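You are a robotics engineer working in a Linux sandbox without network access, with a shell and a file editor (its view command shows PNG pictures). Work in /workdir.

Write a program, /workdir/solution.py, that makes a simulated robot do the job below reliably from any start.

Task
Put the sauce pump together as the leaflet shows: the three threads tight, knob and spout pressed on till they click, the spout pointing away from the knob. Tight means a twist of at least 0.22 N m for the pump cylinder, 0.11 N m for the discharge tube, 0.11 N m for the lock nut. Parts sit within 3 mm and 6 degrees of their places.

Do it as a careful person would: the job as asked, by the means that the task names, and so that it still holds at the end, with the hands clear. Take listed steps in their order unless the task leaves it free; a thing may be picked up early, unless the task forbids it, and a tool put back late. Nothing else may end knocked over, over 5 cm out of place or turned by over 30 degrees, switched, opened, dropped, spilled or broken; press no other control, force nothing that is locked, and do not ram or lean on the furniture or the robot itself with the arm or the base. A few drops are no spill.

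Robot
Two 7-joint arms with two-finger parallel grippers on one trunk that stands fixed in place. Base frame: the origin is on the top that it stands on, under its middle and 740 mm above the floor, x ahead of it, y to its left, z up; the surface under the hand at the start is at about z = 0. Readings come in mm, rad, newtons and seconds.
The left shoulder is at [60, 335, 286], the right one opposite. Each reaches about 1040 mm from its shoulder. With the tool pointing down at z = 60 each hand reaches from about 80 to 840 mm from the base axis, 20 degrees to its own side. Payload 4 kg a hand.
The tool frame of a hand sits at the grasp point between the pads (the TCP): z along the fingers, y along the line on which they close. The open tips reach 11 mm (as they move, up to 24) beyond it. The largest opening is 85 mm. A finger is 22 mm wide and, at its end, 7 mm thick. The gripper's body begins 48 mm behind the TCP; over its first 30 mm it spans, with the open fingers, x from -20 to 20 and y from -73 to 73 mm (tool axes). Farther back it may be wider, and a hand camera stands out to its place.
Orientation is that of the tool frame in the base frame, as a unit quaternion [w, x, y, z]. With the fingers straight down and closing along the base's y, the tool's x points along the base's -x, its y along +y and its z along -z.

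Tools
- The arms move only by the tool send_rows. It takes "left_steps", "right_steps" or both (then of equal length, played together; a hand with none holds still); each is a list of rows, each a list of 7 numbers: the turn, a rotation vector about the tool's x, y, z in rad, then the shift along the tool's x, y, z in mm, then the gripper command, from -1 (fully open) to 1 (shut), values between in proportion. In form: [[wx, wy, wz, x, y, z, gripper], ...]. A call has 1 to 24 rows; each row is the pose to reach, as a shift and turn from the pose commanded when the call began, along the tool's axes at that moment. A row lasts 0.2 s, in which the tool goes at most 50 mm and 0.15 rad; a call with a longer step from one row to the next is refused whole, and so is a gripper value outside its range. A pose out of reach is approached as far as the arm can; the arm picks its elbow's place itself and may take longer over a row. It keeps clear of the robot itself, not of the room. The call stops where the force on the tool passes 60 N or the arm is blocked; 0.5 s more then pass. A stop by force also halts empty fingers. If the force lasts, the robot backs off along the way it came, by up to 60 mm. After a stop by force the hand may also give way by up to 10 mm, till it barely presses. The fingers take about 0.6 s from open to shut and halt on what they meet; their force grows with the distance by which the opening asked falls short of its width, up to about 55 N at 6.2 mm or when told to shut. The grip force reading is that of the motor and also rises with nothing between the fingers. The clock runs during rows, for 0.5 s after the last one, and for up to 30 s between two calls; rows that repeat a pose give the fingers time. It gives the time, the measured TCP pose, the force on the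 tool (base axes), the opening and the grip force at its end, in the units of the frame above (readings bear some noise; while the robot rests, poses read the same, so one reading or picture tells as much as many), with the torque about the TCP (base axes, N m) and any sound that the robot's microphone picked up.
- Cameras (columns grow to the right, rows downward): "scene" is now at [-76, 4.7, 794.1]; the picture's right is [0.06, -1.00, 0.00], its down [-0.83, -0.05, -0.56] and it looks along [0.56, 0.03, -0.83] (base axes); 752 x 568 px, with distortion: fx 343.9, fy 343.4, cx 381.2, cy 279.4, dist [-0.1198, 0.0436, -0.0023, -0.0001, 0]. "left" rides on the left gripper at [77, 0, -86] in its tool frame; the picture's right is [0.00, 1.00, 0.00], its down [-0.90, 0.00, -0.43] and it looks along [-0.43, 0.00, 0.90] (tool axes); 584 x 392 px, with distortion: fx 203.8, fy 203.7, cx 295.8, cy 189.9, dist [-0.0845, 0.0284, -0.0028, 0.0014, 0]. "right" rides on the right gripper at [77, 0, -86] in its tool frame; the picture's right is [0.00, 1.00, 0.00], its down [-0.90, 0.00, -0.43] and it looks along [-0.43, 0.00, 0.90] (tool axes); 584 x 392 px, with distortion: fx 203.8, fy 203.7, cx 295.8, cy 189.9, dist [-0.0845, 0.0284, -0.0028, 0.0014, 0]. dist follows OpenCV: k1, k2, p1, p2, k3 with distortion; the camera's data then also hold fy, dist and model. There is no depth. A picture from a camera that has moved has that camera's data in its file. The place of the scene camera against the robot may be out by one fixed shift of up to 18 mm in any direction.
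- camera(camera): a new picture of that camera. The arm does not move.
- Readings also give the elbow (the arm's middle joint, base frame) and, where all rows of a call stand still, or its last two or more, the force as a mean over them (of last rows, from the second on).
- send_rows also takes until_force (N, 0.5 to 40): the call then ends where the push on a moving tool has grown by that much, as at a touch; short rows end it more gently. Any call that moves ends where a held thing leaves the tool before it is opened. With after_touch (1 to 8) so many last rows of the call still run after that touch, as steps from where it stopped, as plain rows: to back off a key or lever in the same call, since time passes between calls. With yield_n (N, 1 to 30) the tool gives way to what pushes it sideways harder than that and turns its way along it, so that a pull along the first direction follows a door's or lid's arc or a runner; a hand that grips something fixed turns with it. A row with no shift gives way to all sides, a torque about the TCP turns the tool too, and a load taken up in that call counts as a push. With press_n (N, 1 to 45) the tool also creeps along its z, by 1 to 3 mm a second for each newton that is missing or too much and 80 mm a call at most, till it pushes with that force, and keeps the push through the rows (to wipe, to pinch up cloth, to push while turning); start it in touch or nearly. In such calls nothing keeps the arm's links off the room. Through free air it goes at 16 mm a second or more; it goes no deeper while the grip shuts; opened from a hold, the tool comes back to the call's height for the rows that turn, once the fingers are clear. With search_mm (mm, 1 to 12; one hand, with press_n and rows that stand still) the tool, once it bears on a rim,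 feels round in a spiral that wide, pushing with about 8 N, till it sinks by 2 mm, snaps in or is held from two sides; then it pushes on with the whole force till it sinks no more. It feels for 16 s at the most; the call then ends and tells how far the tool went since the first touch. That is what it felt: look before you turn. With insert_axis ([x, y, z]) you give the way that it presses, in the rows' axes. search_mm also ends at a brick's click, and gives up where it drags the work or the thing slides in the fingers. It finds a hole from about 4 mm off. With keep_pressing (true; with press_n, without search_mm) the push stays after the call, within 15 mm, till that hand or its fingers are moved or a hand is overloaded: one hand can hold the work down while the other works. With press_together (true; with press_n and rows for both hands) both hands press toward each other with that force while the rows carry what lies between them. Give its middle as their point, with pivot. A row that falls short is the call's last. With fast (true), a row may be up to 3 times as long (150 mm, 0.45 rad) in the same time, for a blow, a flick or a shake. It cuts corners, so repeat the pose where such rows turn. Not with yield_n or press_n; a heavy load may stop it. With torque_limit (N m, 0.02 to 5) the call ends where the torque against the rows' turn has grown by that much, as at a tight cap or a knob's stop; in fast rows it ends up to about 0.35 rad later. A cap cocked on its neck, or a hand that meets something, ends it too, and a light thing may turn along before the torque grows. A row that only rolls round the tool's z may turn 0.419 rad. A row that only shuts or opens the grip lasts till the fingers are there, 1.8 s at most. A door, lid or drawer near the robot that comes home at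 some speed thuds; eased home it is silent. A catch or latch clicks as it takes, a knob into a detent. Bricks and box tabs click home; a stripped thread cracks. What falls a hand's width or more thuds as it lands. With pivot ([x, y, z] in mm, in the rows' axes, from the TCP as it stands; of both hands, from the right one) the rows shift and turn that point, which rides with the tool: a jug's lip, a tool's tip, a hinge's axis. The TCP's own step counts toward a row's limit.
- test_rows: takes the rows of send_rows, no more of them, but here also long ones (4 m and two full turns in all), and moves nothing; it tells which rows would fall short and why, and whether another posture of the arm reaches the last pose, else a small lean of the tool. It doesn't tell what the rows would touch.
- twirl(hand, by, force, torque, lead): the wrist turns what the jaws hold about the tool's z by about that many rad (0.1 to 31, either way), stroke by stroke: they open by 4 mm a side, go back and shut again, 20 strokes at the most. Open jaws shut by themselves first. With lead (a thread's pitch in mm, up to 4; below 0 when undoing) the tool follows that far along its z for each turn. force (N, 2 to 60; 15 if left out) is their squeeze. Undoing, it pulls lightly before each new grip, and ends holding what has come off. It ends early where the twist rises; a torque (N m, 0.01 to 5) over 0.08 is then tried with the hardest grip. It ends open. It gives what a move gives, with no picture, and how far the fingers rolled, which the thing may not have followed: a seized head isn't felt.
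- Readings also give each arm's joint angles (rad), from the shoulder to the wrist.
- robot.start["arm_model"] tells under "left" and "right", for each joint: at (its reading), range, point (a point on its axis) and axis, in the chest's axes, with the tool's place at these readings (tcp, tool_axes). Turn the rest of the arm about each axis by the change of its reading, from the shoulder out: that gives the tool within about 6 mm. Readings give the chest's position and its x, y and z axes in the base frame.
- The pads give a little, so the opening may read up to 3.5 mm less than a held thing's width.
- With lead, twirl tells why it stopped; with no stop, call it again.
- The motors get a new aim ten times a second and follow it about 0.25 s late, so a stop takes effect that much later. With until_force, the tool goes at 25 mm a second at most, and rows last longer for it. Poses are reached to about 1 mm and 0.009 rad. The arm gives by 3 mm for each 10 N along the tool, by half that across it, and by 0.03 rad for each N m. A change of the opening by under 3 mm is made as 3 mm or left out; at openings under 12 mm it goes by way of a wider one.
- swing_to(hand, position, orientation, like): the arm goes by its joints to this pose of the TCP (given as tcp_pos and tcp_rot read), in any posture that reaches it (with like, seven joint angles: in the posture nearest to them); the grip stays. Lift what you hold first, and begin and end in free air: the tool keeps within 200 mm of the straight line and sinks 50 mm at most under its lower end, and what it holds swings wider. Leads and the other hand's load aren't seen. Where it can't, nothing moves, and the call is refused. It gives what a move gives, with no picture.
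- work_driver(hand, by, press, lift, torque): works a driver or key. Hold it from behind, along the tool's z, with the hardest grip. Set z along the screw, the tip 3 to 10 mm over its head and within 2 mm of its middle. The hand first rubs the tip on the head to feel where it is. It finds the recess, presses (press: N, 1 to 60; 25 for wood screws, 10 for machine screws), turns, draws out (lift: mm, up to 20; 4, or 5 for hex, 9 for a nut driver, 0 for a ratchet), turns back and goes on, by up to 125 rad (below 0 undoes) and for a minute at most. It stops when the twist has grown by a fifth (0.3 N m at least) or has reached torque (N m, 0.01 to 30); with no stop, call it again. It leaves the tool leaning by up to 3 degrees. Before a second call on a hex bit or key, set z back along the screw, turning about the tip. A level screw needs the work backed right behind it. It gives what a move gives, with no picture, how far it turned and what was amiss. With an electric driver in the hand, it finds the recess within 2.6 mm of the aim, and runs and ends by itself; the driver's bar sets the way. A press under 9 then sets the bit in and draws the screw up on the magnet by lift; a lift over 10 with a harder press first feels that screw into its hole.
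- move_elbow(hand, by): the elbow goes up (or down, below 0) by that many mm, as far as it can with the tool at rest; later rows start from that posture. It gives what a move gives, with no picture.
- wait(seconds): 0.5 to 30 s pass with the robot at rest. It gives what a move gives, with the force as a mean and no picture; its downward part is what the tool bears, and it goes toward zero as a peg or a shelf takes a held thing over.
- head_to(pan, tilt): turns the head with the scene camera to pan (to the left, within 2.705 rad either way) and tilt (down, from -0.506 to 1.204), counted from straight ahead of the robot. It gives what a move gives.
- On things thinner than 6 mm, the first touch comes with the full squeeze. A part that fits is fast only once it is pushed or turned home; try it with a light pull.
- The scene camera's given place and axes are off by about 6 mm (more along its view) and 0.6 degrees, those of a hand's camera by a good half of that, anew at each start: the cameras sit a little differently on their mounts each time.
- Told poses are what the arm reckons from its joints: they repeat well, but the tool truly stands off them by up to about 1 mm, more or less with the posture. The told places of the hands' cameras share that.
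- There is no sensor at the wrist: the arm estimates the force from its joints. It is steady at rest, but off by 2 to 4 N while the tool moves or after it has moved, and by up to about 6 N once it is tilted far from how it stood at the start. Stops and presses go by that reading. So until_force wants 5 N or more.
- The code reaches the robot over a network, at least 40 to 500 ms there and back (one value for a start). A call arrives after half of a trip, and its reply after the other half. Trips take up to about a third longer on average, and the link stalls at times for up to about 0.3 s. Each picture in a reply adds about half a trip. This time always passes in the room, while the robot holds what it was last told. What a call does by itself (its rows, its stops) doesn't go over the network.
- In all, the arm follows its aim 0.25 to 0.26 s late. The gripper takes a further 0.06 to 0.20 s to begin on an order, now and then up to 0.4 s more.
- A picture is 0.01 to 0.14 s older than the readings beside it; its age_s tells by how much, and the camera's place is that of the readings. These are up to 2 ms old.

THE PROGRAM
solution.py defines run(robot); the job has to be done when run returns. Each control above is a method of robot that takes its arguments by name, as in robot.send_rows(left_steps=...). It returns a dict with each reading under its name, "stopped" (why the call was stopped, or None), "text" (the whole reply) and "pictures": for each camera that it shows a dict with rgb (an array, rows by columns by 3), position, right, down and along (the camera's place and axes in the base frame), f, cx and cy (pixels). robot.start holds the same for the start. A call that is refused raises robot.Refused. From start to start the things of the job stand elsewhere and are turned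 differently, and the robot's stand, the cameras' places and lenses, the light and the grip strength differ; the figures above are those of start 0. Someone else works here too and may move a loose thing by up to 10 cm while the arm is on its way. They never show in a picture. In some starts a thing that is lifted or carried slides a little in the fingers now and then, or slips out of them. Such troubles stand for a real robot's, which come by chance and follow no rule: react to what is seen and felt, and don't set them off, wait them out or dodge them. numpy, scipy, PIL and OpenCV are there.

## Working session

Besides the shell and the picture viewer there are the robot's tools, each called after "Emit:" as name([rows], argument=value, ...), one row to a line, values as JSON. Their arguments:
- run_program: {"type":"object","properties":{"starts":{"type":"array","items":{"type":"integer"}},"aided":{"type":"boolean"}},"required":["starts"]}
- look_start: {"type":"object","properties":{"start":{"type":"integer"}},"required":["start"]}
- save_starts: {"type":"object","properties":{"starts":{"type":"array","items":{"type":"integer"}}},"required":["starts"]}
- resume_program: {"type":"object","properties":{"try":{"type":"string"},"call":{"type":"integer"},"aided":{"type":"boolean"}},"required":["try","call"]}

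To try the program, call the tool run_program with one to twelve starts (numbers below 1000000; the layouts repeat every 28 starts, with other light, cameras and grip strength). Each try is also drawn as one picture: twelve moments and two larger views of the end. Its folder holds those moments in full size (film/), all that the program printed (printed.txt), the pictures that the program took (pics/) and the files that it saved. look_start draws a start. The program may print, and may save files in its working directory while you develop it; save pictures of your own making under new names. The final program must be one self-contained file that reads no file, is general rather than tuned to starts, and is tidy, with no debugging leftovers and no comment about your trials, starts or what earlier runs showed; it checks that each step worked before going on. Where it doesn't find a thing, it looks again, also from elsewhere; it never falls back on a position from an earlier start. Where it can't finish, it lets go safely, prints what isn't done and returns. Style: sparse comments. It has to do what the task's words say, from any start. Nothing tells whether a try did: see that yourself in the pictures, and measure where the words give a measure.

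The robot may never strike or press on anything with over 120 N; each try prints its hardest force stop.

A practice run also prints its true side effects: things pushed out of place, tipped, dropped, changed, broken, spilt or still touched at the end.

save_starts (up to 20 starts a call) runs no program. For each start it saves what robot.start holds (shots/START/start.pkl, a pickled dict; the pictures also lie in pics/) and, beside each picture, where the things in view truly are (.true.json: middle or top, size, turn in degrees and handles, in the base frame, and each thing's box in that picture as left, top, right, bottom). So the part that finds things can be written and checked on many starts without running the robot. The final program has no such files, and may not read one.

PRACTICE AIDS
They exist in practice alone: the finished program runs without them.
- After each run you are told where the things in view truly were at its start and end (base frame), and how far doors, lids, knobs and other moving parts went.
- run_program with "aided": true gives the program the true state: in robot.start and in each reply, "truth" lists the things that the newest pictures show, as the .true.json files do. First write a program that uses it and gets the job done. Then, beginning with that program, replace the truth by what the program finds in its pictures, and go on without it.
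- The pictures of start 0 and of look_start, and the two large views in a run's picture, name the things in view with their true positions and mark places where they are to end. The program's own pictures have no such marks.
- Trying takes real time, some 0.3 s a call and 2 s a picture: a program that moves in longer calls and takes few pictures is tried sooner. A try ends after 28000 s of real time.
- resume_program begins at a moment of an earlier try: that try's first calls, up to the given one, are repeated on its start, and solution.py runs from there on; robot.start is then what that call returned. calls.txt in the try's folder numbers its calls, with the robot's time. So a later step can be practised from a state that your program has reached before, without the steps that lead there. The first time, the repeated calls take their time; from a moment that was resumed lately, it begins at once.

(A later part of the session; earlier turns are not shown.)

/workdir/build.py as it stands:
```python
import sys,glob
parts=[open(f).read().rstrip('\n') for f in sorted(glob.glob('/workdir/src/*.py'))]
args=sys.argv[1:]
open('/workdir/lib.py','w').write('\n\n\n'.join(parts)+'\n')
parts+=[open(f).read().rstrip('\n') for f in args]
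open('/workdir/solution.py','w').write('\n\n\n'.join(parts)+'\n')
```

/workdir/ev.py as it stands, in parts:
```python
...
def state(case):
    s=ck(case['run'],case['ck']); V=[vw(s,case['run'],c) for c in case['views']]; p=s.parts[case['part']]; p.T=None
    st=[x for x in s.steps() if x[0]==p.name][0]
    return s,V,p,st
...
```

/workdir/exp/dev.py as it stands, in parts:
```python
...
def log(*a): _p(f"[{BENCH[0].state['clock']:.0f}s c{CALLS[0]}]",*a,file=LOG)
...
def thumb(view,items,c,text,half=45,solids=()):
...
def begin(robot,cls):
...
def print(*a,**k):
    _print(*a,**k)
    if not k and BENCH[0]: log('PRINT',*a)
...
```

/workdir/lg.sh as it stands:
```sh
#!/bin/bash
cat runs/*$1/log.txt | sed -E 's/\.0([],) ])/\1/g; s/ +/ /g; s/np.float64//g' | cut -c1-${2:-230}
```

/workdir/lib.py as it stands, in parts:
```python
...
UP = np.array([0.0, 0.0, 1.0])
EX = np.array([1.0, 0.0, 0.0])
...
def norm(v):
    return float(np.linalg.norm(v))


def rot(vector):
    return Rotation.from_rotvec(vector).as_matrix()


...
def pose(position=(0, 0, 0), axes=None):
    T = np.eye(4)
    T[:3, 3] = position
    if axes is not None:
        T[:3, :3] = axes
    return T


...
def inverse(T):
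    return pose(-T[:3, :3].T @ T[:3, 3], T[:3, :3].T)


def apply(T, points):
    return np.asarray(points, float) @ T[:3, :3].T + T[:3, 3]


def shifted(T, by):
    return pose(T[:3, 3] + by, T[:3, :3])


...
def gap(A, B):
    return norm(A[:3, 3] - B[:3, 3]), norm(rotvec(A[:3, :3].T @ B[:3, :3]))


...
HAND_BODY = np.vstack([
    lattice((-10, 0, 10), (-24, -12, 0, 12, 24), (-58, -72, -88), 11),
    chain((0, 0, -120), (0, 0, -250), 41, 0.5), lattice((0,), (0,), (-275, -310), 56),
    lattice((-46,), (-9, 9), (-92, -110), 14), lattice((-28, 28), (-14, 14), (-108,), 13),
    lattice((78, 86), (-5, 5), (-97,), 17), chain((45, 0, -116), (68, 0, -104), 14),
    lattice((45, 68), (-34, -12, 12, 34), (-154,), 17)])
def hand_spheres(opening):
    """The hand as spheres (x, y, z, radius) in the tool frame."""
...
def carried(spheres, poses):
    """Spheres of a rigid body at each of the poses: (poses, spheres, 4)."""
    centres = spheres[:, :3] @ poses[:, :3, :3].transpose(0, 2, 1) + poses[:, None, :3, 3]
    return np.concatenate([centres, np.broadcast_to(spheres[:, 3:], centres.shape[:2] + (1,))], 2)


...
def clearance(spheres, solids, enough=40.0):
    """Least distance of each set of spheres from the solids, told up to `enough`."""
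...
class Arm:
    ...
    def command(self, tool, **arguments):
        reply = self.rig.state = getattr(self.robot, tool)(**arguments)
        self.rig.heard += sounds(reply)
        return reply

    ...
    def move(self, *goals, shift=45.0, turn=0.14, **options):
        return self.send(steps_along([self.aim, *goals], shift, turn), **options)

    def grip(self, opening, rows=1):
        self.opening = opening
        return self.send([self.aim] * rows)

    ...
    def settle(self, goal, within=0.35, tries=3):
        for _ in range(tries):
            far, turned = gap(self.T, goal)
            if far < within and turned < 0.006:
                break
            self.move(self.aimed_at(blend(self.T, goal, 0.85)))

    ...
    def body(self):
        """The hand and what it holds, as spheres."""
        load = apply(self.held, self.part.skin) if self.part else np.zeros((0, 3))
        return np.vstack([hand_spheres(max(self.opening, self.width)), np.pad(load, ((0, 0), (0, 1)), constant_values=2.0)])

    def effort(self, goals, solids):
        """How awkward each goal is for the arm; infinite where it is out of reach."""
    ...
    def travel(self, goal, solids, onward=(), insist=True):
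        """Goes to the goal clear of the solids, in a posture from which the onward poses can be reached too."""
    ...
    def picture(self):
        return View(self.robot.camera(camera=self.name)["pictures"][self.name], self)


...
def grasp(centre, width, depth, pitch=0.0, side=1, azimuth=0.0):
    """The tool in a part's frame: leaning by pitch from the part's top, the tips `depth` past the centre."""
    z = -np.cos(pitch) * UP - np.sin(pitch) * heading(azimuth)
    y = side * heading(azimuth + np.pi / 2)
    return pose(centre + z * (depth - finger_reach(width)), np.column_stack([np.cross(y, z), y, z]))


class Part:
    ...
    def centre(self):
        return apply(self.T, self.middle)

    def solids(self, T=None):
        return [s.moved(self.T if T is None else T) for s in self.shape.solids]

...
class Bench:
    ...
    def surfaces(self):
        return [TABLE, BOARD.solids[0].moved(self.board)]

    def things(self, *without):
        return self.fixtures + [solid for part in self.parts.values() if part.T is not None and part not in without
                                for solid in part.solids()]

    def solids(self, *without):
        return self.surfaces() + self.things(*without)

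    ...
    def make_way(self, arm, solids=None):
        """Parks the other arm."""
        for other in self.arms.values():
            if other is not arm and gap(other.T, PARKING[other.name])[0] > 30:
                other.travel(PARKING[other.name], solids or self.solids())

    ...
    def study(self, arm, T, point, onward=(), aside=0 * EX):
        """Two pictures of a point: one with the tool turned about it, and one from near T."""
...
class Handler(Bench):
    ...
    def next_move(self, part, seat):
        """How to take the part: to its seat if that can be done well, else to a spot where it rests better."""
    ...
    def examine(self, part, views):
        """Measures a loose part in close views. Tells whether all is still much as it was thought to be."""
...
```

View /workdir/v/a.png

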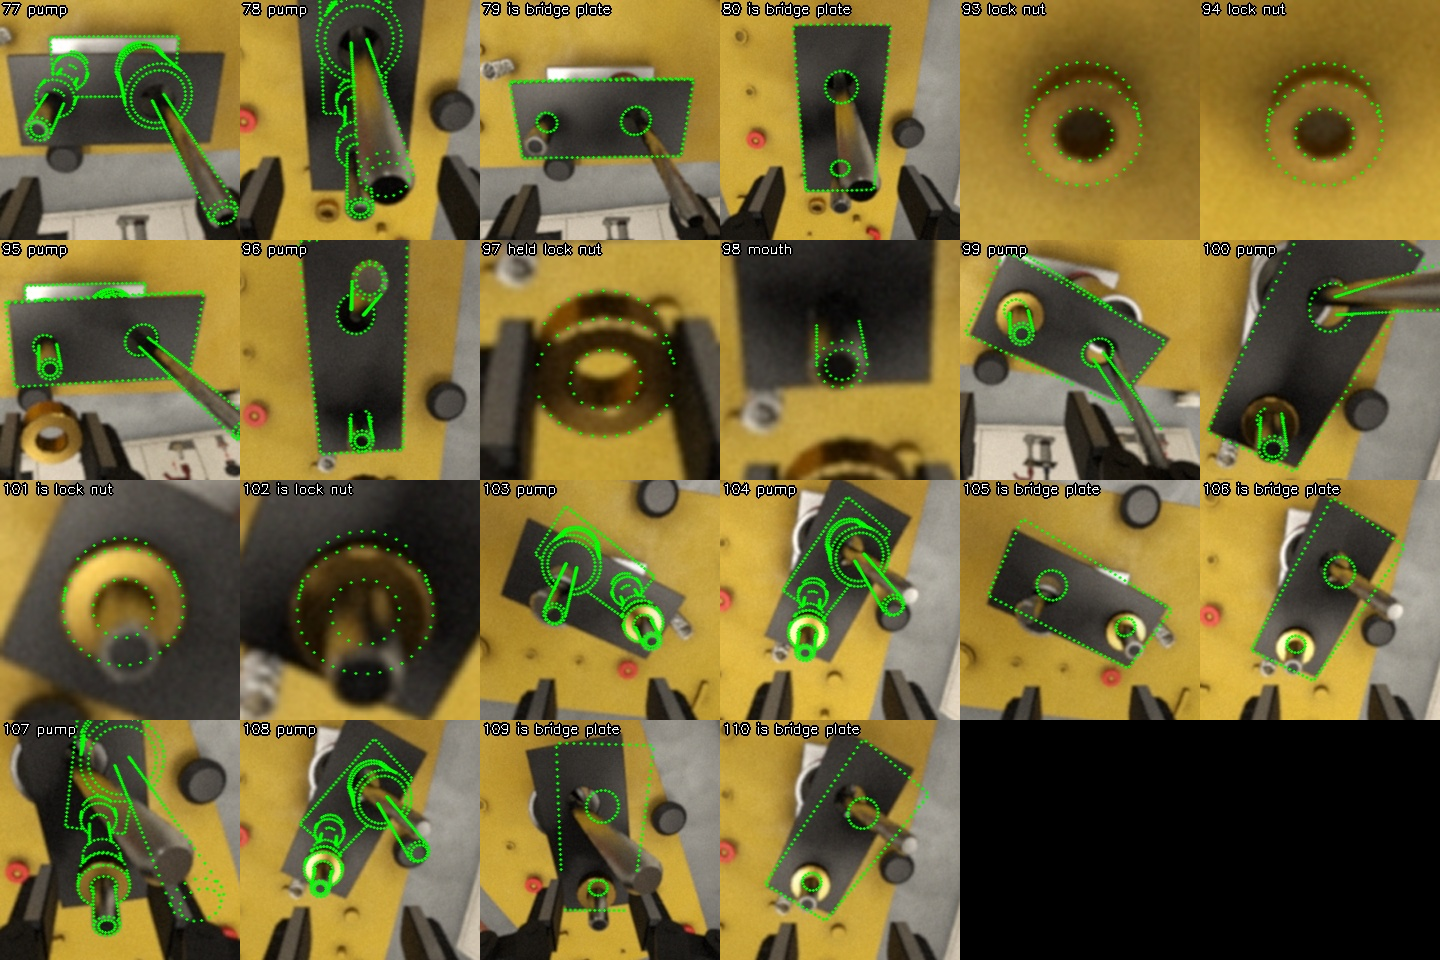

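```bash
cd /workdir && for s in 84 85 87 88 89 90 91 93 94 100; do echo == $s; ./lg.sh 052_start$s 200 | sed -n '/checkpoint seal/,/checkpoint lock nut/p' | grep -E "tighten|true_plate|checkpoint (cyl|dis|lock)|swivel|STOP" | sed -E 's/^\[[0-9]+s c[0-9]+\] //' | cut -c1-150; done
```

```text
== 84
stroke 13 z 113.5 F [-0. -0. -1.] M -0.19 w 39.7 STOP
tighten False need 0.34 6 17 18 34 15 14 12 30 20 19 14 21 20 37 
tighten True need 0.34 2 9 4 11 13 -3 4 12 23 16 41 59 74 
=== checkpoint cylinder
tighten True need 0.11 15 17 19 15 16 14 10 35 39 
=== checkpoint discharge tube
swivel bridge plate 2.3 
true_plate hole [-22.8 -1. 116. ] 
tighten True need 0.19 11 21 19 13 16 27 18 21 12 24 15 55 42 
true_plate hole [-23.8 -0.2 116. ] 
=== checkpoint lock nut
== 85
stroke 13 z 115.1 F [0. 1. 1.] M -0.10 w 39.6 STOP
tighten False need 0.25 -10 -5 0 0 -5 -6 -5 -8 -3 -10 -11 -15 -17 -11 
tighten True need 0.25 4 -1 -7 -1 3 14 6 -3 -8 -10 -13 -10 0 1 9 10 9 5 2 11 30 38 60 
=== checkpoint cylinder
tighten True need 0.00 -12 -8 -6 -9 -12 -15 -10 -5 15 21 15 
=== checkpoint discharge tube
swivel bridge plate 6 
true_plate hole [-22.8 -1.7 116. ] 
tighten True need 0.01 -13 -16 -11 -7 -6 -15 -22 -20 -13 -8 -7 1 -1 -6 11 12 9 5 0 -5 -13 14 26 36 
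true_plate hole [-23.5 0.7 116. ] 
=== checkpoint lock nut
== 87
tighten True need 0.15 -6 -16 1 -3 8 -20 -3 -7 -7 -8 -7 -1 24 39 44 
=== checkpoint cylinder
tighten True need 0.02 -3 7 10 8 6 14 18 31 
=== checkpoint discharge tube
true_plate hole [-23.6 -1.7 116. ] 
tighten True need -0.06 -8 -15 -8 -10 -15 -17 1 -27 -25 -19 -8 -15 -3 -5 11 13 38 
swivel bridge plate 2 
true_plate hole [-24.7 -1.1 116. ] 
=== checkpoint lock nut
== 88
stroke 13 z 113.1 F [1. 0. 3.] M 0.15 w 39.6 STOP
tighten False need 0.30 22 26 11 10 23 11 8 2 -6 -11 -3 6 9 4 
tighten True need 0.29 7 8 2 -1 4 7 8 9 9 4 1 1 7 0 12 14 25 37 62 
=== checkpoint cylinder
tighten True need 0.13 -11 -2 -1 9 4 15 8 4 21 30 4 24 19 31 32 4 9 11 31 34 49 
=== checkpoint discharge tube
swivel bridge plate 1.4 
true_plate hole [-21.9 -1.6 116. ] 
stroke 9 z 152.9 F [-1. 1. -3.] M -0.02 w 26.8 STOP
tighten False need 0.23 8 11 -6 11 5 -5 -2 3 0 2 -8 -4 -17 -13 
stroke 8 z 150.7 F [-0. 2. -2.] M -0.01 w 26.4 STOP
tighten False need 0.19 -15 -1 6 5 -4 -5 -9 16 -7 0 -1 -12 3 7 
tighten True need 0.10 19 -19 -2 4 -7 1 0 -36 10 -5 8 4 -7 14 15 16 -3 17 28 25 18 50 
! swivel the fingers missed the bridge plate
! true_plate the fingers missed the bridge plate
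stroke 4 z 149.4 F [ 1. 2. -3.] M -0.05 w 26.8 STOP
tighten False need 0.28 16 37 18 30 23 37 26 20 3 17 27 25 23 13 
stroke 9 z 145.2 F [ 1. 2. -2.] M 0.10 w 26.8 STOP
tighten True need 0.28 58 36 41 
swivel bridge plate -12.2 
swivel bridge plate 3.9 
true_plate hole [-24.1 0. 116. ] 
=== checkpoint lock nut
== 89
tighten True need 0.32 12 17 21 -2 5 4 -14 13 57 57 
=== checkpoint cylinder
stroke 13 z 126.8 F [0. 0. 2.] M -0.02 w 24 STOP
tighten False need 0.30 5 -21 5 5 9 14 11 29 -4 -16 6 15 -4 7 
tighten True need 0.22 13 1 7 15 7 11 22 9 7 11 18 4 31 31 45 42 
=== checkpoint discharge tube
true_plate hole [-25.1 -0.3 116. ] 
stroke 9 z 157 F [0. 2. 3.] M 0.13 w 26.8 STOP
tighten False need 0.28 -4 7 16 -3 11 -1 -1 9 -2 9 -4 27 -1 2 
tighten False need 0.14 7 9 13 9 9 0 15 20 4 3 -1 13 16 12 12 -2 16 1 15 3 8 
tighten True need 0.14 6 2 19 16 22 43 15 30 37 
swivel bridge plate 5.4 
true_plate hole [-24.6 1. 116. ] 
=== checkpoint lock nut
== 90
tighten True need 0.26 16 17 25 12 10 1 7 -3 20 17 41 63 
=== checkpoint cylinder
tighten True need -0.01 -14 1 7 7 -1 1 17 16 16 
=== checkpoint discharge tube
true_plate hole [-24.2 -0.8 116. ] 
tighten True need -0.04 -18 -18 -15 -18 -18 -13 -11 -13 -2 13 13 12 30 
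true_plate hole [-24.9 0.2 116. ] 
=== checkpoint lock nut
== 91
tighten True need 0.23 -6 -4 -1 0 9 -2 4 -10 -6 -5 -10 -1 17 34 48 49 
=== checkpoint cylinder
tighten True need 0.06 1 6 10 21 14 16 3 25 33 
=== checkpoint discharge tube
true_plate hole [-23.5 -0.6 116. ] 
tighten False need 0.18 -2 9 3 15 7 7 15 0 11 6 11 6 3 -1 -3 15 12 13 0 -1 4 10 
tighten True need 0.18 9 5 17 1 13 23 22 30 50 
true_plate hole [-23.6 0.4 116. ] 
=== checkpoint lock nut
== 93
tighten True need 0.32 8 15 23 20 7 4 24 27 21 22 5 -3 10 31 34 63 79 
=== checkpoint cylinder
tighten True need 0.30 41 37 33 26 43 35 48 61 
=== checkpoint discharge tube
true_plate hole [-22.8 -0.6 116. ] 
tighten True need 0.23 12 9 13 19 37 30 24 0 -1 5 15 35 43 50 
true_plate hole [-24. 0.6 116. ] 
=== checkpoint lock nut
== 94
stroke 13 z 114.6 F [-0. -1. 2.] M -0.08 w 40.8 STOP
tighten False need 0.23 -12 -7 6 11 -5 -10 4 -13 11 12 4 17 0 1 
tighten True need 0.25 -3 -3 9 -4 -2 25 27 36 40 38 29 32 62 
=== checkpoint cylinder
tighten True need 0.19 5 26 25 36 19 36 32 69 
=== checkpoint discharge tube
true_plate hole [-24.4 -1.7 116. ] 
tighten True need 0.19 12 2 10 7 9 8 17 21 26 22 23 22 21 18 10 24 34 53 
true_plate hole [-24.9 0.1 116. ] 
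=== checkpoint lock nut
== 100
tighten True need 0.22 -8 15 22 7 -6 12 24 31 30 36 78 
=== checkpoint cylinder
tighten True need 0.17 27 14 12 15 8 14 13 23 27 20 11 14 30 15 41 29 25 33 37 
=== checkpoint discharge tube
true_plate hole [-23.5 -0.8 116. ] 
stroke 8 z 148.8 F [1. 2. 1.] M 0.08 w 26.4 STOP
tighten False need 0.28 0 4 15 7 -2 13 27 5 -1 11 18 2 1 15 
tighten False need 0.20 22 5 0 4 0 9 24 17 11 15 19 16 9 1 20 12 4 15 5 21 19 25 17 -2 11 41 16 2 2 10 
tighten True need 0.20 13 13 9 -4 -5 3 5 -3 7 9 27 34 29 36 47 
true_plate hole [-25. 1.1 116. ] 
=== checkpoint lock nut
```

```bash
cd /workdir && cat exp/x5.py; cat runs/053_start108/log.txt | cut -c1-260 | head -40
```

```text
def run(robot):
    s,fresh=begin(robot,Assembler)
    try:
        p=s.parts['seal']; seat=s.body.T@pose((-24,0,31.5))
        (arm,way,p.T,end),final=s.next_move(p,seat); s.make_way(arm); arm.grip(70)
        tool=p.T@way[0]; V=s.study(arm,tool@pose((0,0,-50)),p.centre,[tool]); s.examine(p,V)
        T0=p.T@way[0]; home=s.board@p.home; arm.opening=52; arm.travel(shifted(T0,30*UP),s.solids(),[T0])
        def seal():
            T=[t for t in s.robot.camera(camera=arm.name)['truth'] if t['name']=='cylinder seal'][0]
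            return T['centre'][2],T['tilt'],T['yaw']
        def seen():
            T,sup=fit(p.shape,inverse(arm.T)@pose(np.r_[p.T[:2,3],20]),[arm.picture().in_hand()],freedom((1.5,1.5,.2))); return T[:2,3].round(1)
        first=True
        for dy,dyaw,w,dz in [(None,0,43.1,0)]+[(y,0,43.1,0) for y in (0,.7,-.7,1.4,-1.4,0)]+[(0,a,43.1,0) for a in (2.5,-2.5,5,-5)]+[(0,0,w,0) for w in (43.5,42.7,42.4,43.3,42.9)]+[(0,0,43.1,z) for z in (-1,2,3.5)]+[(0,0,42.7,z) for z in (-1,2,3.5)]:
            z,t,y=seal()
            if z>24 or t>5: log('not home',z,t); break
            cur=np.degrees(np.arctan2(T0[1,1],T0[0,1])); d=(y+15+dyaw-cur+15)%30-15
            T1=pose(T0[:3,3]+dz*UP,rot(UP*np.radians(d))@T0[:3,:3])
            arm.aim=arm.T; arm.move(T1,shift=8); arm.settle(T1,.6,2); o=seen()
            if dy is not None:
                T1=arm.T@pose((0,o[1]+dy,0)); arm.settle(T1,.2,3)
            o2=seen(); f0=arm.force; arm.grip(w); a=(arm.width,s.state[arm.name+'_gripper_force'],(arm.T[:3,:3].T@(arm.force-f0))[1].round(1)); low=arm.T
            arm.move(shifted(arm.aim,30*UP),shift=8); b=seal(); w2=arm.width; arm.command('wait',seconds=12.); c=seal()
            log('T',dy,dyaw,w,dz,'OK  ' if c[0]>40 else 'lost','off',o,o2,*a,'up',b[:2],w2,c[:2],'yaw',y)
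            if c[0]>40: arm.move(shifted(low,(50-c[0]+3.2)*UP),shift=5)
            arm.grip(52)
    except Exception: log(traceback.format_exc()); print(traceback.format_exc()[-400:])
[257s c110] plan seal 0.9s right final w 45.0 pitch 0 tool tilt 1 -> 0 from [-129.9 -105.2   22.7] t 1.2
[266s c115] examine seal 0.2s True [-130.7 -104.5   22.5] t 0.0 like 1.14 th [0, 1]
[274s c126]   > wait {'seconds': 12.0} 
[287s c127] T None 0 43.1 0 lost off [ 0.4 -0.5] [ 0.1 -0.6] 43.1 2.0 -1.4 up (23.0, 0) 42.8 (23.0, 0) yaw 135.0
[297s c141]   > wait {'seconds': 12.0} 
[310s c142] T 0 0 43.1 0 lost off [ 0.7 -0.5] [0.8 0.9] 43.7 2.3 0.0 up (23.0, 0) 43.7 (23.0, 0) yaw 135.0
[320s c155]   > wait {'seconds': 12.0} 
[333s c156] T 0.7 0 43.1 0 lost off [ 0.3 -1.2] [ 0.2 -1.2] 43.7 2.2 0.4 up (23.0, 0) 42.8 (23.0, 0) yaw 135.0
[343s c170]   > wait {'seconds': 12.0} 
[356s c171] T -0.7 0 43.1 0 lost off [ 1.8 -0.1] [1.6 0.9] 43.7 2.4 -0.0 up (23.0, 0) 42.8 (23.0, 0) yaw 135.0
[366s c185]   > wait {'seconds': 12.0} 
[379s c186] T 1.4 0 43.1 0 lost off [ 0.9 -1.2] [ 0.9 -1.1] 43.7 2.5 -0.9 up (23.0, 0) 42.8 (23.0, 0) yaw 135.0
[389s c200]   > wait {'seconds': 12.0} 
[402s c201] T -1.4 0 43.1 0 lost off [0.4 0.1] [1.  1.7] 43.7 1.9 -0.1 up (23.0, 0) 42.8 (23.0, 0) yaw 135.0
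[413s c215]   > wait {'seconds': 12.0} 
[426s c216] T 0 0 43.1 0 lost off [ 1.  -2.2] [ 1.6 -0.4] 43.7 1.8 -0.1 up (46.0, 1) 43.1 (23.0, 0) yaw 135.0
[434s c228]   > wait {'seconds': 12.0} 
[447s c229] T 0 2.5 43.1 0 lost off [ 0.3 -1.2] [0.6 1. ] 43.7 3.2 -0.5 up (23.0, 0) 42.8 (23.0, 0) yaw 135.0
[458s c243]   > wait {'seconds': 12.0} 
[470s c244] T 0 -2.5 43.1 0 lost off [ 0.7 -0.6] [0.7 0.3] 44.0 4.9 0.4 up (23.0, 0) 42.8 (23.0, 0) yaw 137.0
[481s c258]   > wait {'seconds': 12.0} 
[494s c259] T 0 5 43.1 0 lost off [ 0.  -2.2] [-0.3  0.5] 44.0 4.8 -1.2 up (23.0, 0) 42.8 (23.0, 0) yaw 135.0
[503s c271]   > wait {'seconds': 12.0} 
[515s c272] T 0 -5 43.1 0 lost off [-0.6 -0.9] [-1.2 -0. ] 44.5 5.2 0.0 up (23.0, 0) 42.8 (23.0, 0) yaw 137.0
[524s c284]   > wait {'seconds': 12.0} 
[537s c285] T 0 0 43.5 0 lost off [-0.3 -0.2] [-0.2 -0.1] 44.0 0.0 0.1 up (23.0, 0) 44.0 (23.0, 0) yaw 136.0
[547s c299]   > wait {'seconds': 12.0} 
[560s c300] T 0 0 42.7 0 lost off [-0.1  0.4] [-0.3  0.4] 43.1 1.8 -0.2 up (23.0, 0) 42.8 (23.0, 0) yaw 136.0
[570s c313]   > wait {'seconds': 12.0} 
[582s c314] T 0 0 42.4 0 lost off [-0.   0.7] [-0.1 -0.3] 43.1 2.1 -0.6 up (23.0, 0) 42.8 (23.0, 0) yaw 136.0
[591s c326]   > wait {'seconds': 12.0} 
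[604s c327] T 0 0 43.3 0 lost off [-0.2  0.5] [-0.8  0. ] 43.1 2.0 0.0 up (23.0, 0) 42.8 (23.0, 0) yaw 136.0
[612s c339]   > wait {'seconds': 12.0} 
[625s c340] T 0 0 42.9 0 lost off [-0.3  0.9] [-0.3 -0.4] 43.7 1.8 0.2 up (23.0, 0) 42.8 (23.0, 0) yaw 135.0
[635s c353]   > wait {'seconds': 12.0} 
[648s c354] T 0 0 43.1 -1 lost off [-0.5  1. ] [ 0.5 -0.2] 43.7 1.7 -0.7 up (23.0, 0) 42.8 (23.0, 0) yaw 135.0
[656s c366]   > wait {'seconds': 12.0} 
[669s c367] T 0 0 43.1 2 lost off [ 0.8 -0.4] [0.6 0.7] 43.7 1.7 -0.2 up (23.0, 0) 42.8 (23.0, 0) yaw 135.0
[680s c381]   > wait {'seconds': 12.0} 
[693s c382] T 0 0 43.1 3.5 lost off [0.5 0.7] [ 1.3 -0.2] 43.7 2.7 0.0 up (23.0, 0) 42.8 (23.0, 0) yaw 135.0
```

```bash
cd /workdir && grep -l "seal" runs/0*/log.txt | wc -l; for f in runs/0[45]*_start*/log.txt; do r=$(echo $f | cut -d/ -f2); case $r in 04[0-6]*|053*) continue;; esac; echo "$r: $(grep -E 'taken seal|held seal|PRINT seal|inspect seal' $f | sed -E 's/^\[[0-9]+s c[0-9]+\] //; s/taken seal width ([0-9.]+)\/45.0 now ([0-9.]+) grip ([0-9.]+)/T\1,\2,\3/; s/held seal ([0-9.]+).*/H\1/; s/inspect seal like ([0-9.]+).*(True|False)/I\2/; s/PRINT seal: the seal (.{8}).*/!\1/; s/PRINT seal: (.{12}).*/!\1/' | tr '\n' ' ' | cut -c1-260)"; done
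```

```text
77
047_start0: 
047_start1: 
047_start10: 
047_start11: 
047_start2: 
047_start3: 
047_start34: 
047_start4: 
047_start5: 
047_start7: 
047_start8: 
047_start9: 
048_start12: T43.2,43.2,0.6 H0.47 inspect seal like 1.03 d [ 0.2 -0.4 -0.3] rot [0.2 0.3 0. ] [28, 29] 
048_start13: T43.2,43.2,0.4 H0.52 inspect seal like 1.19 d [ 0.1  0.2 -2.3] rot [ 0.8 -0.2 -0. ] [28, 29] 
048_start14: T43.5,43.5,0.1 H0.55 inspect seal like 1.20 d [ 0.4  1.5 -1.9] rot [0.8 0.6 0. ] [28, 29] 
048_start15: T43.3,43.3,0.8 H0.59 inspect seal like 1.14 d [-0.2  1.  -1.4] rot [-0.1 -1.2 -0. ] [28, 29] 
048_start16: T43.2,43.2,0.1 H0.60 inspect seal like 1.10 d [-0.1 -1.1 -0.9] rot [0.5 0.3 0. ] [31, 32] 
048_start17: T43.0,43.0,0.1 H0.57 inspect seal like 1.19 d [-0.1 -1.1 -1.1] rot [ 0.9  0.5 -0. ] [34, 35] 
048_start18: T43.8,43.8,0.6 H0.54 inspect seal like 1.14 d [-0.8 -0.7 -1.4] rot [ 0.7 -0.9  0. ] [32, 33] 
048_start19: T43.2,43.2,0.3 H0.60 inspect seal like 1.10 d [ 0.4 -0.2 -1.3] rot [-0.1 -1.6 -0. ] [28, 29] 
048_start20: T43.2,43.2,0.8 H0.49 inspect seal like 1.01 d [ 0.1  0.3 -1.2] rot [ 0.3  0.3 -0. ] [28, 29] 
048_start21: T43.2,43.2,1.6 H0.44 inspect seal like 0.97 d [-1.1 -0.  -0.7] rot [-0.3 -0.4 -0. ] [28, 29] 
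048_start22: T43.7,43.7,0.1 H0.53 inspect seal like 1.11 d [ 0.3 -0.  -0.8] rot [-0.4 -0.2  0. ] [28, 29] 
048_start23: T43.2,43.2,0.7 H0.54 inspect seal like 1.12 d [-0.   0.1 -1.6] rot [ 0.9 -0.9 -0. ] [28, 29] 
049_start13: T43.6,43.6,1.3 H0.53 ITrue 
049_start14: T43.5,43.5,0.2 H0.59 ITrue 
049_start15: T43.7,43.7,0.7 H0.61 ITrue 
049_start16: T43.5,42.9,0.0 H0.12 IFalse !is not t 
049_start17: T43.8,42.7,0.2 H0.12 IFalse !is not t 
049_start18: T43.8,43.8,0.8 H0.54 ITrue 
049_start20: T43.6,43.2,0.1 H0.09 IFalse !is not t 
049_start24: T43.7,43.7,1.1 H0.62 ITrue 
049_start25: T43.7,43.7,0.8 H0.49 ITrue 
049_start26: T43.7,43.7,0.8 H0.49 ITrue 
049_start27: T43.5,43.5,0.4 H0.54 ITrue 
049_start8: T43.7,43.7,0.3 H0.49 ITrue 
051_start14: 
052_start100: T43.2,43.2,0.2 H0.59 ITrue 
052_start108: T43.7,42.8,0.1 H0.12 !does not H0.03 T43.7,42.8,0.2 H0.11 !does not H0.02 T43.7,43.1,0.3 H0.26 IFalse !is not o T43.7,43.1,0.1 H0.02 T43.1,43.1,0.4 H0.40 T43.1,43.1,0.1 H0.11 IFalse !is not o T43.1,43.1,0.1 H0.08 IFalse !is not o !no hand can  !no hand can  T4
052_start84: T43.2,43.2,0.1 H0.12 !does not H0.03 T43.5,43.2,0.1 H0.07 !does not H0.06 T43.5,43.2,0.1 H0.09 IFalse !is not o T43.5,43.2,0.9 H0.36 ITrue 
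052_start85: T43.2,43.2,0.4 H0.61 ITrue 
052_start86: T43.2,43.2,0.9 H0.63 ITrue 
052_start87: T43.2,43.7,0.2 H0.57 ITrue 
052_start88: T43.6,43.6,0.1 H0.53 ITrue 
052_start89: T43.2,42.8,0.1 H0.12 !does not H0.04 T43.6,43.6,0.6 H0.49 ITrue 
052_start90: T43.1,43.1,0.5 H0.52 ITrue 
052_start91: T43.2,43.2,0.5 H0.55 ITrue 
052_start93: T43.2,43.2,0.3 H0.49 ITrue 
052_start94: T43.5,43.5,1.7 H0.48 ITrue 
```

```bash
cd /workdir; ls exp; grep -l -i "seal" exp/*.py; grep -o "class Seal.*\|\"seal\".*" runs/0[0-4]*_start*/solution.py | grep -o "^runs/0[0-9]*\|squeeze=[0-9.]*" | paste - - | sort -u | head -30
```

```text
dev.py
e1.py
e2.py
e3.py
e4.py
explore_lib.py
x1.py
x2.py
x3.py
x4.py
x5.py
exp/dev.py
exp/e2.py
exp/x5.py
runs/012	squeeze=1.5
runs/013	squeeze=1.5
runs/014	squeeze=1.5
runs/015	squeeze=1.5
runs/016	squeeze=1.5
runs/017	squeeze=1.5
runs/018	squeeze=4.0
runs/019	squeeze=4.0
runs/020	squeeze=4.0
runs/021	squeeze=4.0
runs/022	squeeze=4.0
runs/023	squeeze=4.0
runs/024	squeeze=4.0
runs/025	runs/025
runs/026	squeeze=1.9
runs/027	runs/027
runs/028	squeeze=1.9
runs/029	runs/029
runs/030	squeeze=1.9
runs/031	runs/031
runs/032	squeeze=1.9
runs/033	runs/033
runs/034	runs/035
runs/034	squeeze=1.9
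runs/035	runs/036
runs/035	squeeze=1.9
runs/036	runs/037
runs/036	squeeze=1.9
runs/037	runs/038
runs/037	squeeze=1.9
```

```bash
cd /workdir && for d in runs/0[0-4]*; do if [ -f $d/solution.py ]; then t=$(awk '/^def run\(robot\)/{p=1;n=0} p{a[n++]=$0} END{for(i=0;i<n;i++)print a[i]}' $d/solution.py | grep -c -i seal); if [ $t -gt 0 ]; then echo -n "$(basename $d):$t "; fi; fi; done; echo
```

```text
008_start0:1 012_start0:1 012_start8:1 013_start0:1 014_start0:1 014_start8:1 018_start0:1 018_start8:1 019_start8:2 020_start8:1 021_start8:2 022_start8:6 023_start8:7 024_start8:6 025_start8:2 026_start8:2 027_start8:2 028_start8:2 029_start8:2 032_start8:2 033_start8:2 
```

```bash
cd /workdir && for r in 022 023 024; do echo "=== $r"; awk '/^def run\(robot\)/{p=1;n=0} p{a[n++]=$0} END{for(i=0;i<n;i++)print a[i]}' runs/${r}_start8/solution.py | cut -c1-240 | tail -18; cat runs/${r}_start8/log.txt runs/${r}_start8/printed.txt 2>/dev/null | grep -v "^\[.*>" | cut -c1-200 | head -24; done
```

```text
=== 022
def run(robot):
    s,fresh=begin(robot,Assembler)
    try:
        arm=s.arms['right']; arm.aim=arm.T; T0=arm.T; p=s.parts['seal']
        def look(tag):
            st(s,arm,tag,truth(s,'right','cylinder seal')); v=arm.picture(); thumb(v,[],apply(arm.T,(0,0,20)),tag,55)
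        T0[2,3]=37
        def seal():
            T=[t for t in s.robot.camera(camera='right')['truth'] if t['name']=='cylinder seal'][0]
            return apply(inverse(arm.T),T['centre']).round(1).tolist(),T['tilt'],arm.width,s.state['right_gripper_force']
        for w in (44.6,44.2,43.8,43.4,43.0,42.5,42,41):
          for sp in (8,):
            arm.aim=arm.T; arm.move(T0,shift=4); arm.grip(w); a=seal()
            r=arm.move(shifted(arm.aim,10*UP),shift=sp); b=seal(); arm.command('wait',seconds=3.); c=seal()
            log(w,sp,a,b,c)
            if c[0][2]<26: arm.move(T0,shift=4)
            arm.grip(57)
    except Exception: log(traceback.format_exc()); print(traceback.format_exc()[-400:])
[257s c100] 44.6 8 ([0.5, -0.4, 14.1], 0, 44.5, 0.0) ([0.9, -0.1, 24.4], 0, 44.5, 0.1) ([1.0, -0.1, 23.9], 0, 44.5, 0.0)
[270s c109] 44.2 8 ([0.2, -0.4, 14.3], 0, 44.5, 0.1) ([-0.1, 0.2, 25.0], 0, 44.5, 0.1) ([-0.0, -0.1, 24.3], 0, 44.5, 0.1)
[283s c118] 43.8 8 ([-0.2, 0.0, 13.9], 0, 43.7, 0.2) ([-0.0, -0.1, 14.7], 0, 43.7, 0.1) ([0.0, -0.1, 14.6], 0, 43.7, 0.1)
[295s c127] 43.4 8 ([-0.1, -0.2, 14.1], 0, 43.7, 0.1) ([0.0, -0.2, 23.9], 0, 43.7, 0.2) ([0.0, -0.3, 23.5], 0, 43.7, 0.0)
[309s c136] 43.0 8 ([0.6, -0.1, 13.9], 1, 43.1, 3.0) ([0.9, -0.5, 15.8], 1, 42.8, 1.2) ([1.0, -0.4, 15.5], 1, 42.8, 1.2)
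[322s c145] 42.5 8 ([-0.9, 0.2, 14.9], 1, 43.7, 3.8) ([-1.1, -0.1, 24.5], 0, 42.8, 1.4) ([-1.1, -0.1, 24.6], 0, 42.3, 0.1)
[335s c154] 42 8 ([-1.4, 18.7, 3.4], 90, 42.3, 3.1) ([0.0, 6.3, 24.0], 15, 41.7, 0.0) ([-0.1, 6.1, 24.2], 15, 41.7, 0.0)
[350s c163] 41 8 ([-0.1, 2.4, 8.8], 28, 44.8, 20.9) ([-0.1, 2.4, 8.9], 30, 44.8, 19.9) ([-0.1, 2.8, 7.0], 35, 44.0, 17.0)
approximate checkpoint ('018_start8', 226.4, '/workdir/runs/018_start8/ck_93.pkl')
=== 023
    s,fresh=begin(robot,Assembler)
    try:
        arm=s.arms['right']; arm.aim=arm.T; T0=arm.T; p=s.parts['seal']
        def look(tag):
            st(s,arm,tag,truth(s,'right','cylinder seal')); v=arm.picture(); thumb(v,[],apply(arm.T,(0,0,20)),tag,55)
        T0[2,3]=37
        def seal():
            T=[t for t in s.robot.camera(camera='right')['truth'] if t['name']=='cylinder seal'][0]
            return apply(inverse(arm.T),T['centre']).round(1).tolist(),T['tilt'],arm.width,s.state['right_gripper_force']
        for w in (43.0,43.6,42.6):
            arm.aim=arm.T; arm.move(T0,shift=4); arm.grip(w); a=seal()
            r=arm.move(shifted(arm.aim,14*UP),shift=8); b=seal(); log(w,a,b)
            if b[0][2]<20: break
            arm.grip(57)
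        for w in (40,37,34,0):
            arm.grip(w); a=seal(); look(f'air {w}'); arm.command('wait',seconds=3.); b=seal(); look('later'); log('air',w,a,b)
            if b[0][2]>25: break
    except Exception: log(traceback.format_exc()); print(traceback.format_exc()[-400:])
[252s c98] 43.0 ([0.6, -0.5, 14.0], 0, 43.7, 0.7) ([0.7, 0.0, 15.2], 0, 43.7, 1.0)
[255s c101] air 40 tcp [-129.6 -104.2   50.3] F [-0.5 -1.2  0.4] w 39.5 g 0.1 [('der seal', [-130.5, -104.5, 22.8], [45.0, 45.0, 5.0], 133.0, 0, [20.0, 25.0])]
[261s c105] later tcp [-129.6 -104.2   50.3] F [-0.6 -1.1  0.3] w 39.5 g 0.0 [('der seal', [-130.5, -104.5, 22.8], [45.0, 45.0, 5.0], 133.0, 0, [20.0, 25.0])]
[261s c106] air 40 ([1.0, 0.1, 27.5], 0, 39.5, 0.1) ([1.0, 0.1, 27.5], 0, 39.5, 0.0)
approximate checkpoint ('018_start8', 226.4, '/workdir/runs/018_start8/ck_93.pkl')
=== 024
        p=s.parts['seal']; seat=s.body.T@pose((-24,0,31.5))
        (arm,way,p.T,end),final=s.next_move(p,seat); s.make_way(arm); arm.grip(70)
        tool=p.T@way[0]; V=s.study(arm,tool@pose((0,0,-50)),p.centre,[tool]); s.examine(p,V)
        c=p.centre; T0=pose((c[0],c[1],37.5),axes_from(-UP,tool[:3,0])); arm.opening=52; arm.travel(shifted(T0,30*UP),s.solids(),[T0])
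        def seal():
            T=[t for t in s.robot.camera(camera=arm.name)['truth'] if t['name']=='cylinder seal'][0]
            yaw=np.degrees(np.arctan2(arm.T[1,1],arm.T[0,1]))
            return apply(inverse(arm.T),T['centre']).round(1).tolist(),T['tilt'],round((yaw-T['yaw'])%30),arm.width,s.state[arm.name+'_gripper_force'],T['yaw']
        for ang in (0,15,7,22):
          for w in (43.3,42.9,42.5,42.1,41.7):
            y=seal()[-1]; cur=np.degrees(np.arctan2(T0[1,1],T0[0,1])); d=(y+ang-cur+15)%30-15
            T1=pose(T0[:3,3],rot(UP*np.radians(d))@T0[:3,:3])
            arm.aim=arm.T; arm.move(T1,shift=6); arm.settle(T1,.5,2); arm.grip(w); a=seal()
            r=arm.move(shifted(arm.aim,10*UP),shift=8); b=seal(); arm.command('wait',seconds=4.); c=seal()
            log(ang,w,'OK  ' if c[0][2]<20 else 'lost',a[:5],b[:5],c[:5])
            if c[0][2]<20: arm.move(shifted(T1,(c[0][2]-a[0][2]+.5)*UP),shift=4)
            arm.grip(52)
    except Exception: log(traceback.format_exc()); print(traceback.format_exc()[-400:])
[239s c98] examine seal 0.2s True [-129.8 -104.3   22.3] t 0.9 like 1.13 th [0, 1]
[256s c109] 0 43.3 lost ([0.4, -0.5, 14.3], 0, 30, 44.8, 5.3) ([-0.3, 0.7, 24.5], 0, 30, 43.1, 0.1) ([-0.2, 0.7, 24.3], 0, 30, 43.1, 0.0)
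[270s c119] 0 42.9 lost ([0.0, -0.2, 15.1], 1, 0, 44.8, 15.9) ([0.9, 0.1, 24.9], 0, 1, 42.3, 0.6) ([1.0, 0.2, 25.0], 0, 1, 42.0, 0.1)
[286s c130] 0 42.5 lost ([-0.1, 0.3, 14.3], 1, 30, 44.8, 8.7) ([0.1, 0.1, 24.0], 0, 30, 42.0, 0.0) ([0.1, 0.1, 24.0], 0, 30, 42.0, 0.1)
[299s c139] 0 42.1 lost ([0.1, 0.2, 15.1], 1, 30, 44.8, 9.4) ([0.2, 0.5, 24.6], 0, 29, 42.0, 0.1) ([0.1, 0.4, 24.5], 0, 29, 42.0, 0.2)
[315s c150] 0 41.7 lost ([0.7, 0.2, 14.9], 2, 1, 44.8, 12.5) ([-0.2, 0.3, 24.2], 0, 29, 41.2, 0.1) ([-0.3, 0.5, 24.3], 0, 29, 41.2, 0.0)
[330s c161] 15 43.3 OK   ([0.8, 0.5, 14.4], 1, 15, 43.1, 0.4) ([1.2, 0.3, 14.6], 1, 15, 43.1, 0.5) ([1.3, 0.1, 14.3], 1, 15, 43.1, 0.7)
[346s c172] 15 42.9 OK   ([0.6, -0.1, 14.9], 0, 15, 43.1, 0.8) ([0.8, -0.2, 14.9], 0, 15, 43.1, 0.2) ([0.8, -0.2, 15.7], 0, 15, 43.1, 0.2)
[363s c184] 15 42.5 lost ([0.3, 0.2, 14.8], 0, 15, 43.7, 3.6) ([0.2, 0.1, 18.8], 0, 15, 42.8, 1.3) ([0.4, 0.1, 24.6], 0, 15, 42.3, 0.0)
[380s c195] 15 42.1 lost ([-0.5, -0.1, 14.9], 1, 15, 43.1, 4.0) ([0.2, -0.2, 25.4], 0, 15, 42.3, 1.2) ([0.4, -0.3, 24.7], 0, 15, 42.0, 0.0)
[396s c206] 15 41.7 lost ([-0.0, -0.3, 14.3], 1, 14, 43.7, 8.5) ([-0.2, -0.2, 24.4], 0, 14, 41.7, 2.2) ([-0.1, -0.1, 24.4], 0, 14, 40.9, 0.0)
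[411s c217] 7 43.3 lost ([0.4, 0.3, 14.6], 1, 8, 44.5, 4.9) ([-0.1, -0.3, 24.5], 0, 8, 42.8, 0.0) ([-0.0, -0.4, 24.3], 0, 8, 42.8, 0.1)
[427s c228] 7 42.9 lost ([-0.6, -0.5, 15.2], 1, 7, 44.5, 5.2) ([-0.7, 0.9, 24.8], 0, 7, 42.8, 0.1) ([-0.7, 0.9, 24.7], 0, 7, 42.8, 0.0)
[441s c237] 7 42.5 lost ([-0.7, -0.2, 14.8], 1, 7, 44.5, 8.5) ([0.8, 0.1, 24.6], 0, 7, 42.0, 0.2) ([1.0, -0.1, 24.6], 0, 7, 41.7, 0.0)
[455s c247] 7 42.1 lost ([0.0, 0.7, 14.8], 1, 7, 44.5, 8.6) ([-0.2, 0.3, 24.7], 0, 8, 42.0, 0.1) ([0.0, 0.4, 24.6], 0, 8, 41.7, 0.2)
[470s c258] 7 41.7 lost ([0.8, 0.2, 14.8], 1, 7, 44.5, 11.8) ([0.7, -0.0, 24.9], 0, 7, 40.9, 0.0) ([0.8, 0.0, 24.7], 0, 7, 40.9, 0.0)
[483s c267] 22 43.3 lost ([0.6, -0.2, 14.7], 1, 21, 44.5, 4.3) ([0.5, -0.1, 24.8], 0, 21, 42.8, 0.0) ([0.8, -0.2, 24.6], 0, 21, 42.8, 0.1)
[496s c276] 22 42.9 lost ([0.6, 0.0, 14.6], 1, 22, 44.5, 5.1) ([0.4, 0.2, 24.7], 0, 22, 43.1, 0.2) ([0.4, 0.2, 24.6], 0, 22, 42.8, 0.1)
[512s c287] 22 42.5 lost ([1.2, -0.3, 13.7], 1, 22, 44.5, 15.7) ([1.6, -0.4, 23.8], 0, 21, 42.8, 0.0) ([1.7, -0.5, 23.7], 0, 21, 42.8, 0.0)
[528s c298] 22 42.1 lost ([2.2, -0.5, 13.8], 0, 22, 44.5, 8.4) ([2.0, -0.6, 23.9], 0, 22, 42.0, 1.1) ([2.0, -0.5, 24.2], 0, 22, 41.7, 0.1)
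[542s c307] 22 41.7 lost ([1.1, -0.6, 14.4], 1, 22, 44.5, 7.9) ([1.1, -0.4, 23.4], 2, 22, 42.0, 0.9) ([1.3, -0.5, 24.4], 0, 22, 41.7, 0.0)
approximate checkpoint ('018_start8', 226.4, '/workdir/runs/018_start8/ck_93.pkl')
```

```bash
cd /workdir && cat > exp/x5.py <<'E'
def run(robot):
    s,fresh=begin(robot,Assembler)
    try:
        p=s.parts['seal']; seat=s.body.T@pose((-24,0,31.5))
        (arm,way,p.T,end),final=s.next_move(p,seat); s.make_way(arm); arm.grip(70)
        tool=p.T@way[0]; V=s.study(arm,tool@pose((0,0,-50)),p.centre,[tool]); s.examine(p,V)
        c0=p.centre.copy()
        def seal():
            T=[t for t in s.robot.camera(camera=arm.name)['truth'] if t['name']=='cylinder seal']
            if not T: T=[t for t in s.robot.camera(camera='scene')['truth'] if t['name']=='cylinder seal']
            return T[0]
        def rel(t): return f"{apply(inverse(arm.T),t['centre']).round(1)} t{t['tilt']} w{arm.width} f{s.state[arm.name+'_gripper_force']}"
        t=seal(); log(t)
        trials=[(0,11,9,43.1,52,'steps')]+[(0,11,9,w,o,'') for w,o in ((43.4,52),(43.45,52),(43.35,47),(43.4,70),(43.1,47),(43.6,47),(43.3,85))]
        trials+=[(pi,a,b,w,52,'') for pi,a,b in ((45,3,10),(60,2,15),(70,1.5,22)) for w in (43.1,42.4,41.)]+[(0,11,9,39.,52,'steps')]
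        for pitch,a,b,w,o,mode in trials:
            if t['centre'][2]>24 or t['tilt']>5 or norm(np.array(t['centre'])[:2]-c0[:2])>5: log('not home',t); break
            tools=[]
            for k in range(12):
                for side in (1,-1):
                    G=pose(c0,rot(UP*np.radians(t['yaw']+15+30*k)))@grasp(np.zeros(3),43.5,b,np.radians(pitch),side)
                    tools.append(G@pose(EX*np.sign(G[2,0])*(11-a)))
            tools=np.array(tools); cost=np.maximum(arm.effort(tools,s.solids(p)),arm.effort(tools@pose((0,0,-45)),s.solids(p)))+[0.6*gap(arm.T,T)[1] for T in tools]
            cost[clearance(carried(hand_spheres(max(o,52)),tools),s.things(p))<2]=np.inf
            cost[clearance(carried(HAND_BODY,tools),s.surfaces())<4]=np.inf
            if not np.isfinite(cost.min()): log('no pose',pitch); continue
            T1=tools[cost.argmin()]; arm.grip(o); arm.aim=arm.T
            try:
                if gap(arm.T,T1)[1]>0.2: arm.travel(shifted(T1,25*UP),s.solids(),[T1])
            except Trouble as e: log(e); continue
            arm.move(T1,shift=8,until_force=12.) if arm.T[2,3]-T1[2,3]>15 else arm.move(T1,shift=6)
            arm.settle(T1,.5,2); arm.grip(w); x=f"w{arm.width} f{s.state[arm.name+'_gripper_force']} z0 {apply(inverse(arm.T),c0).round(1)}"; low=arm.T
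            if mode:
                v=arm.picture(); thumb(v,[],c0,'shut %.0f'%w,55); log('  shut',x,rel(seal()))
                for k in range(5):
                    arm.move(shifted(arm.aim,1.5*UP)); t=seal(); log('  step','%.1f'%(arm.T[2,3]-low[2,3]),t['centre'][2],rel(t),arm.force)
            else:
                arm.move(shifted(arm.aim,9*UP),shift=9); t=seal(); x+=' | '+rel(t)
                if t['centre'][2]>24: arm.command('wait',seconds=6.); t=seal(); x+=' | '+rel(t)
            log('T',pitch,a,b,w,o,'OK  ' if t['centre'][2]>26 else 'lost',t['centre'][2],x,'camx %.1f'%T1[2,0])
            if t['centre'][2]>24:
                arm.move(shifted(arm.aim,c0-t['centre']+(0.3*UP)),shift=3); arm.grip(52); t=seal()
            else: arm.grip(52)
            if pitch: arm.move(shifted(arm.aim,12*UP))
    except Exception: log(traceback.format_exc()); print(traceback.format_exc()[-400:])
E
python3 build.py exp/dev.py exp/x5.py
```

```text
(no output)
```

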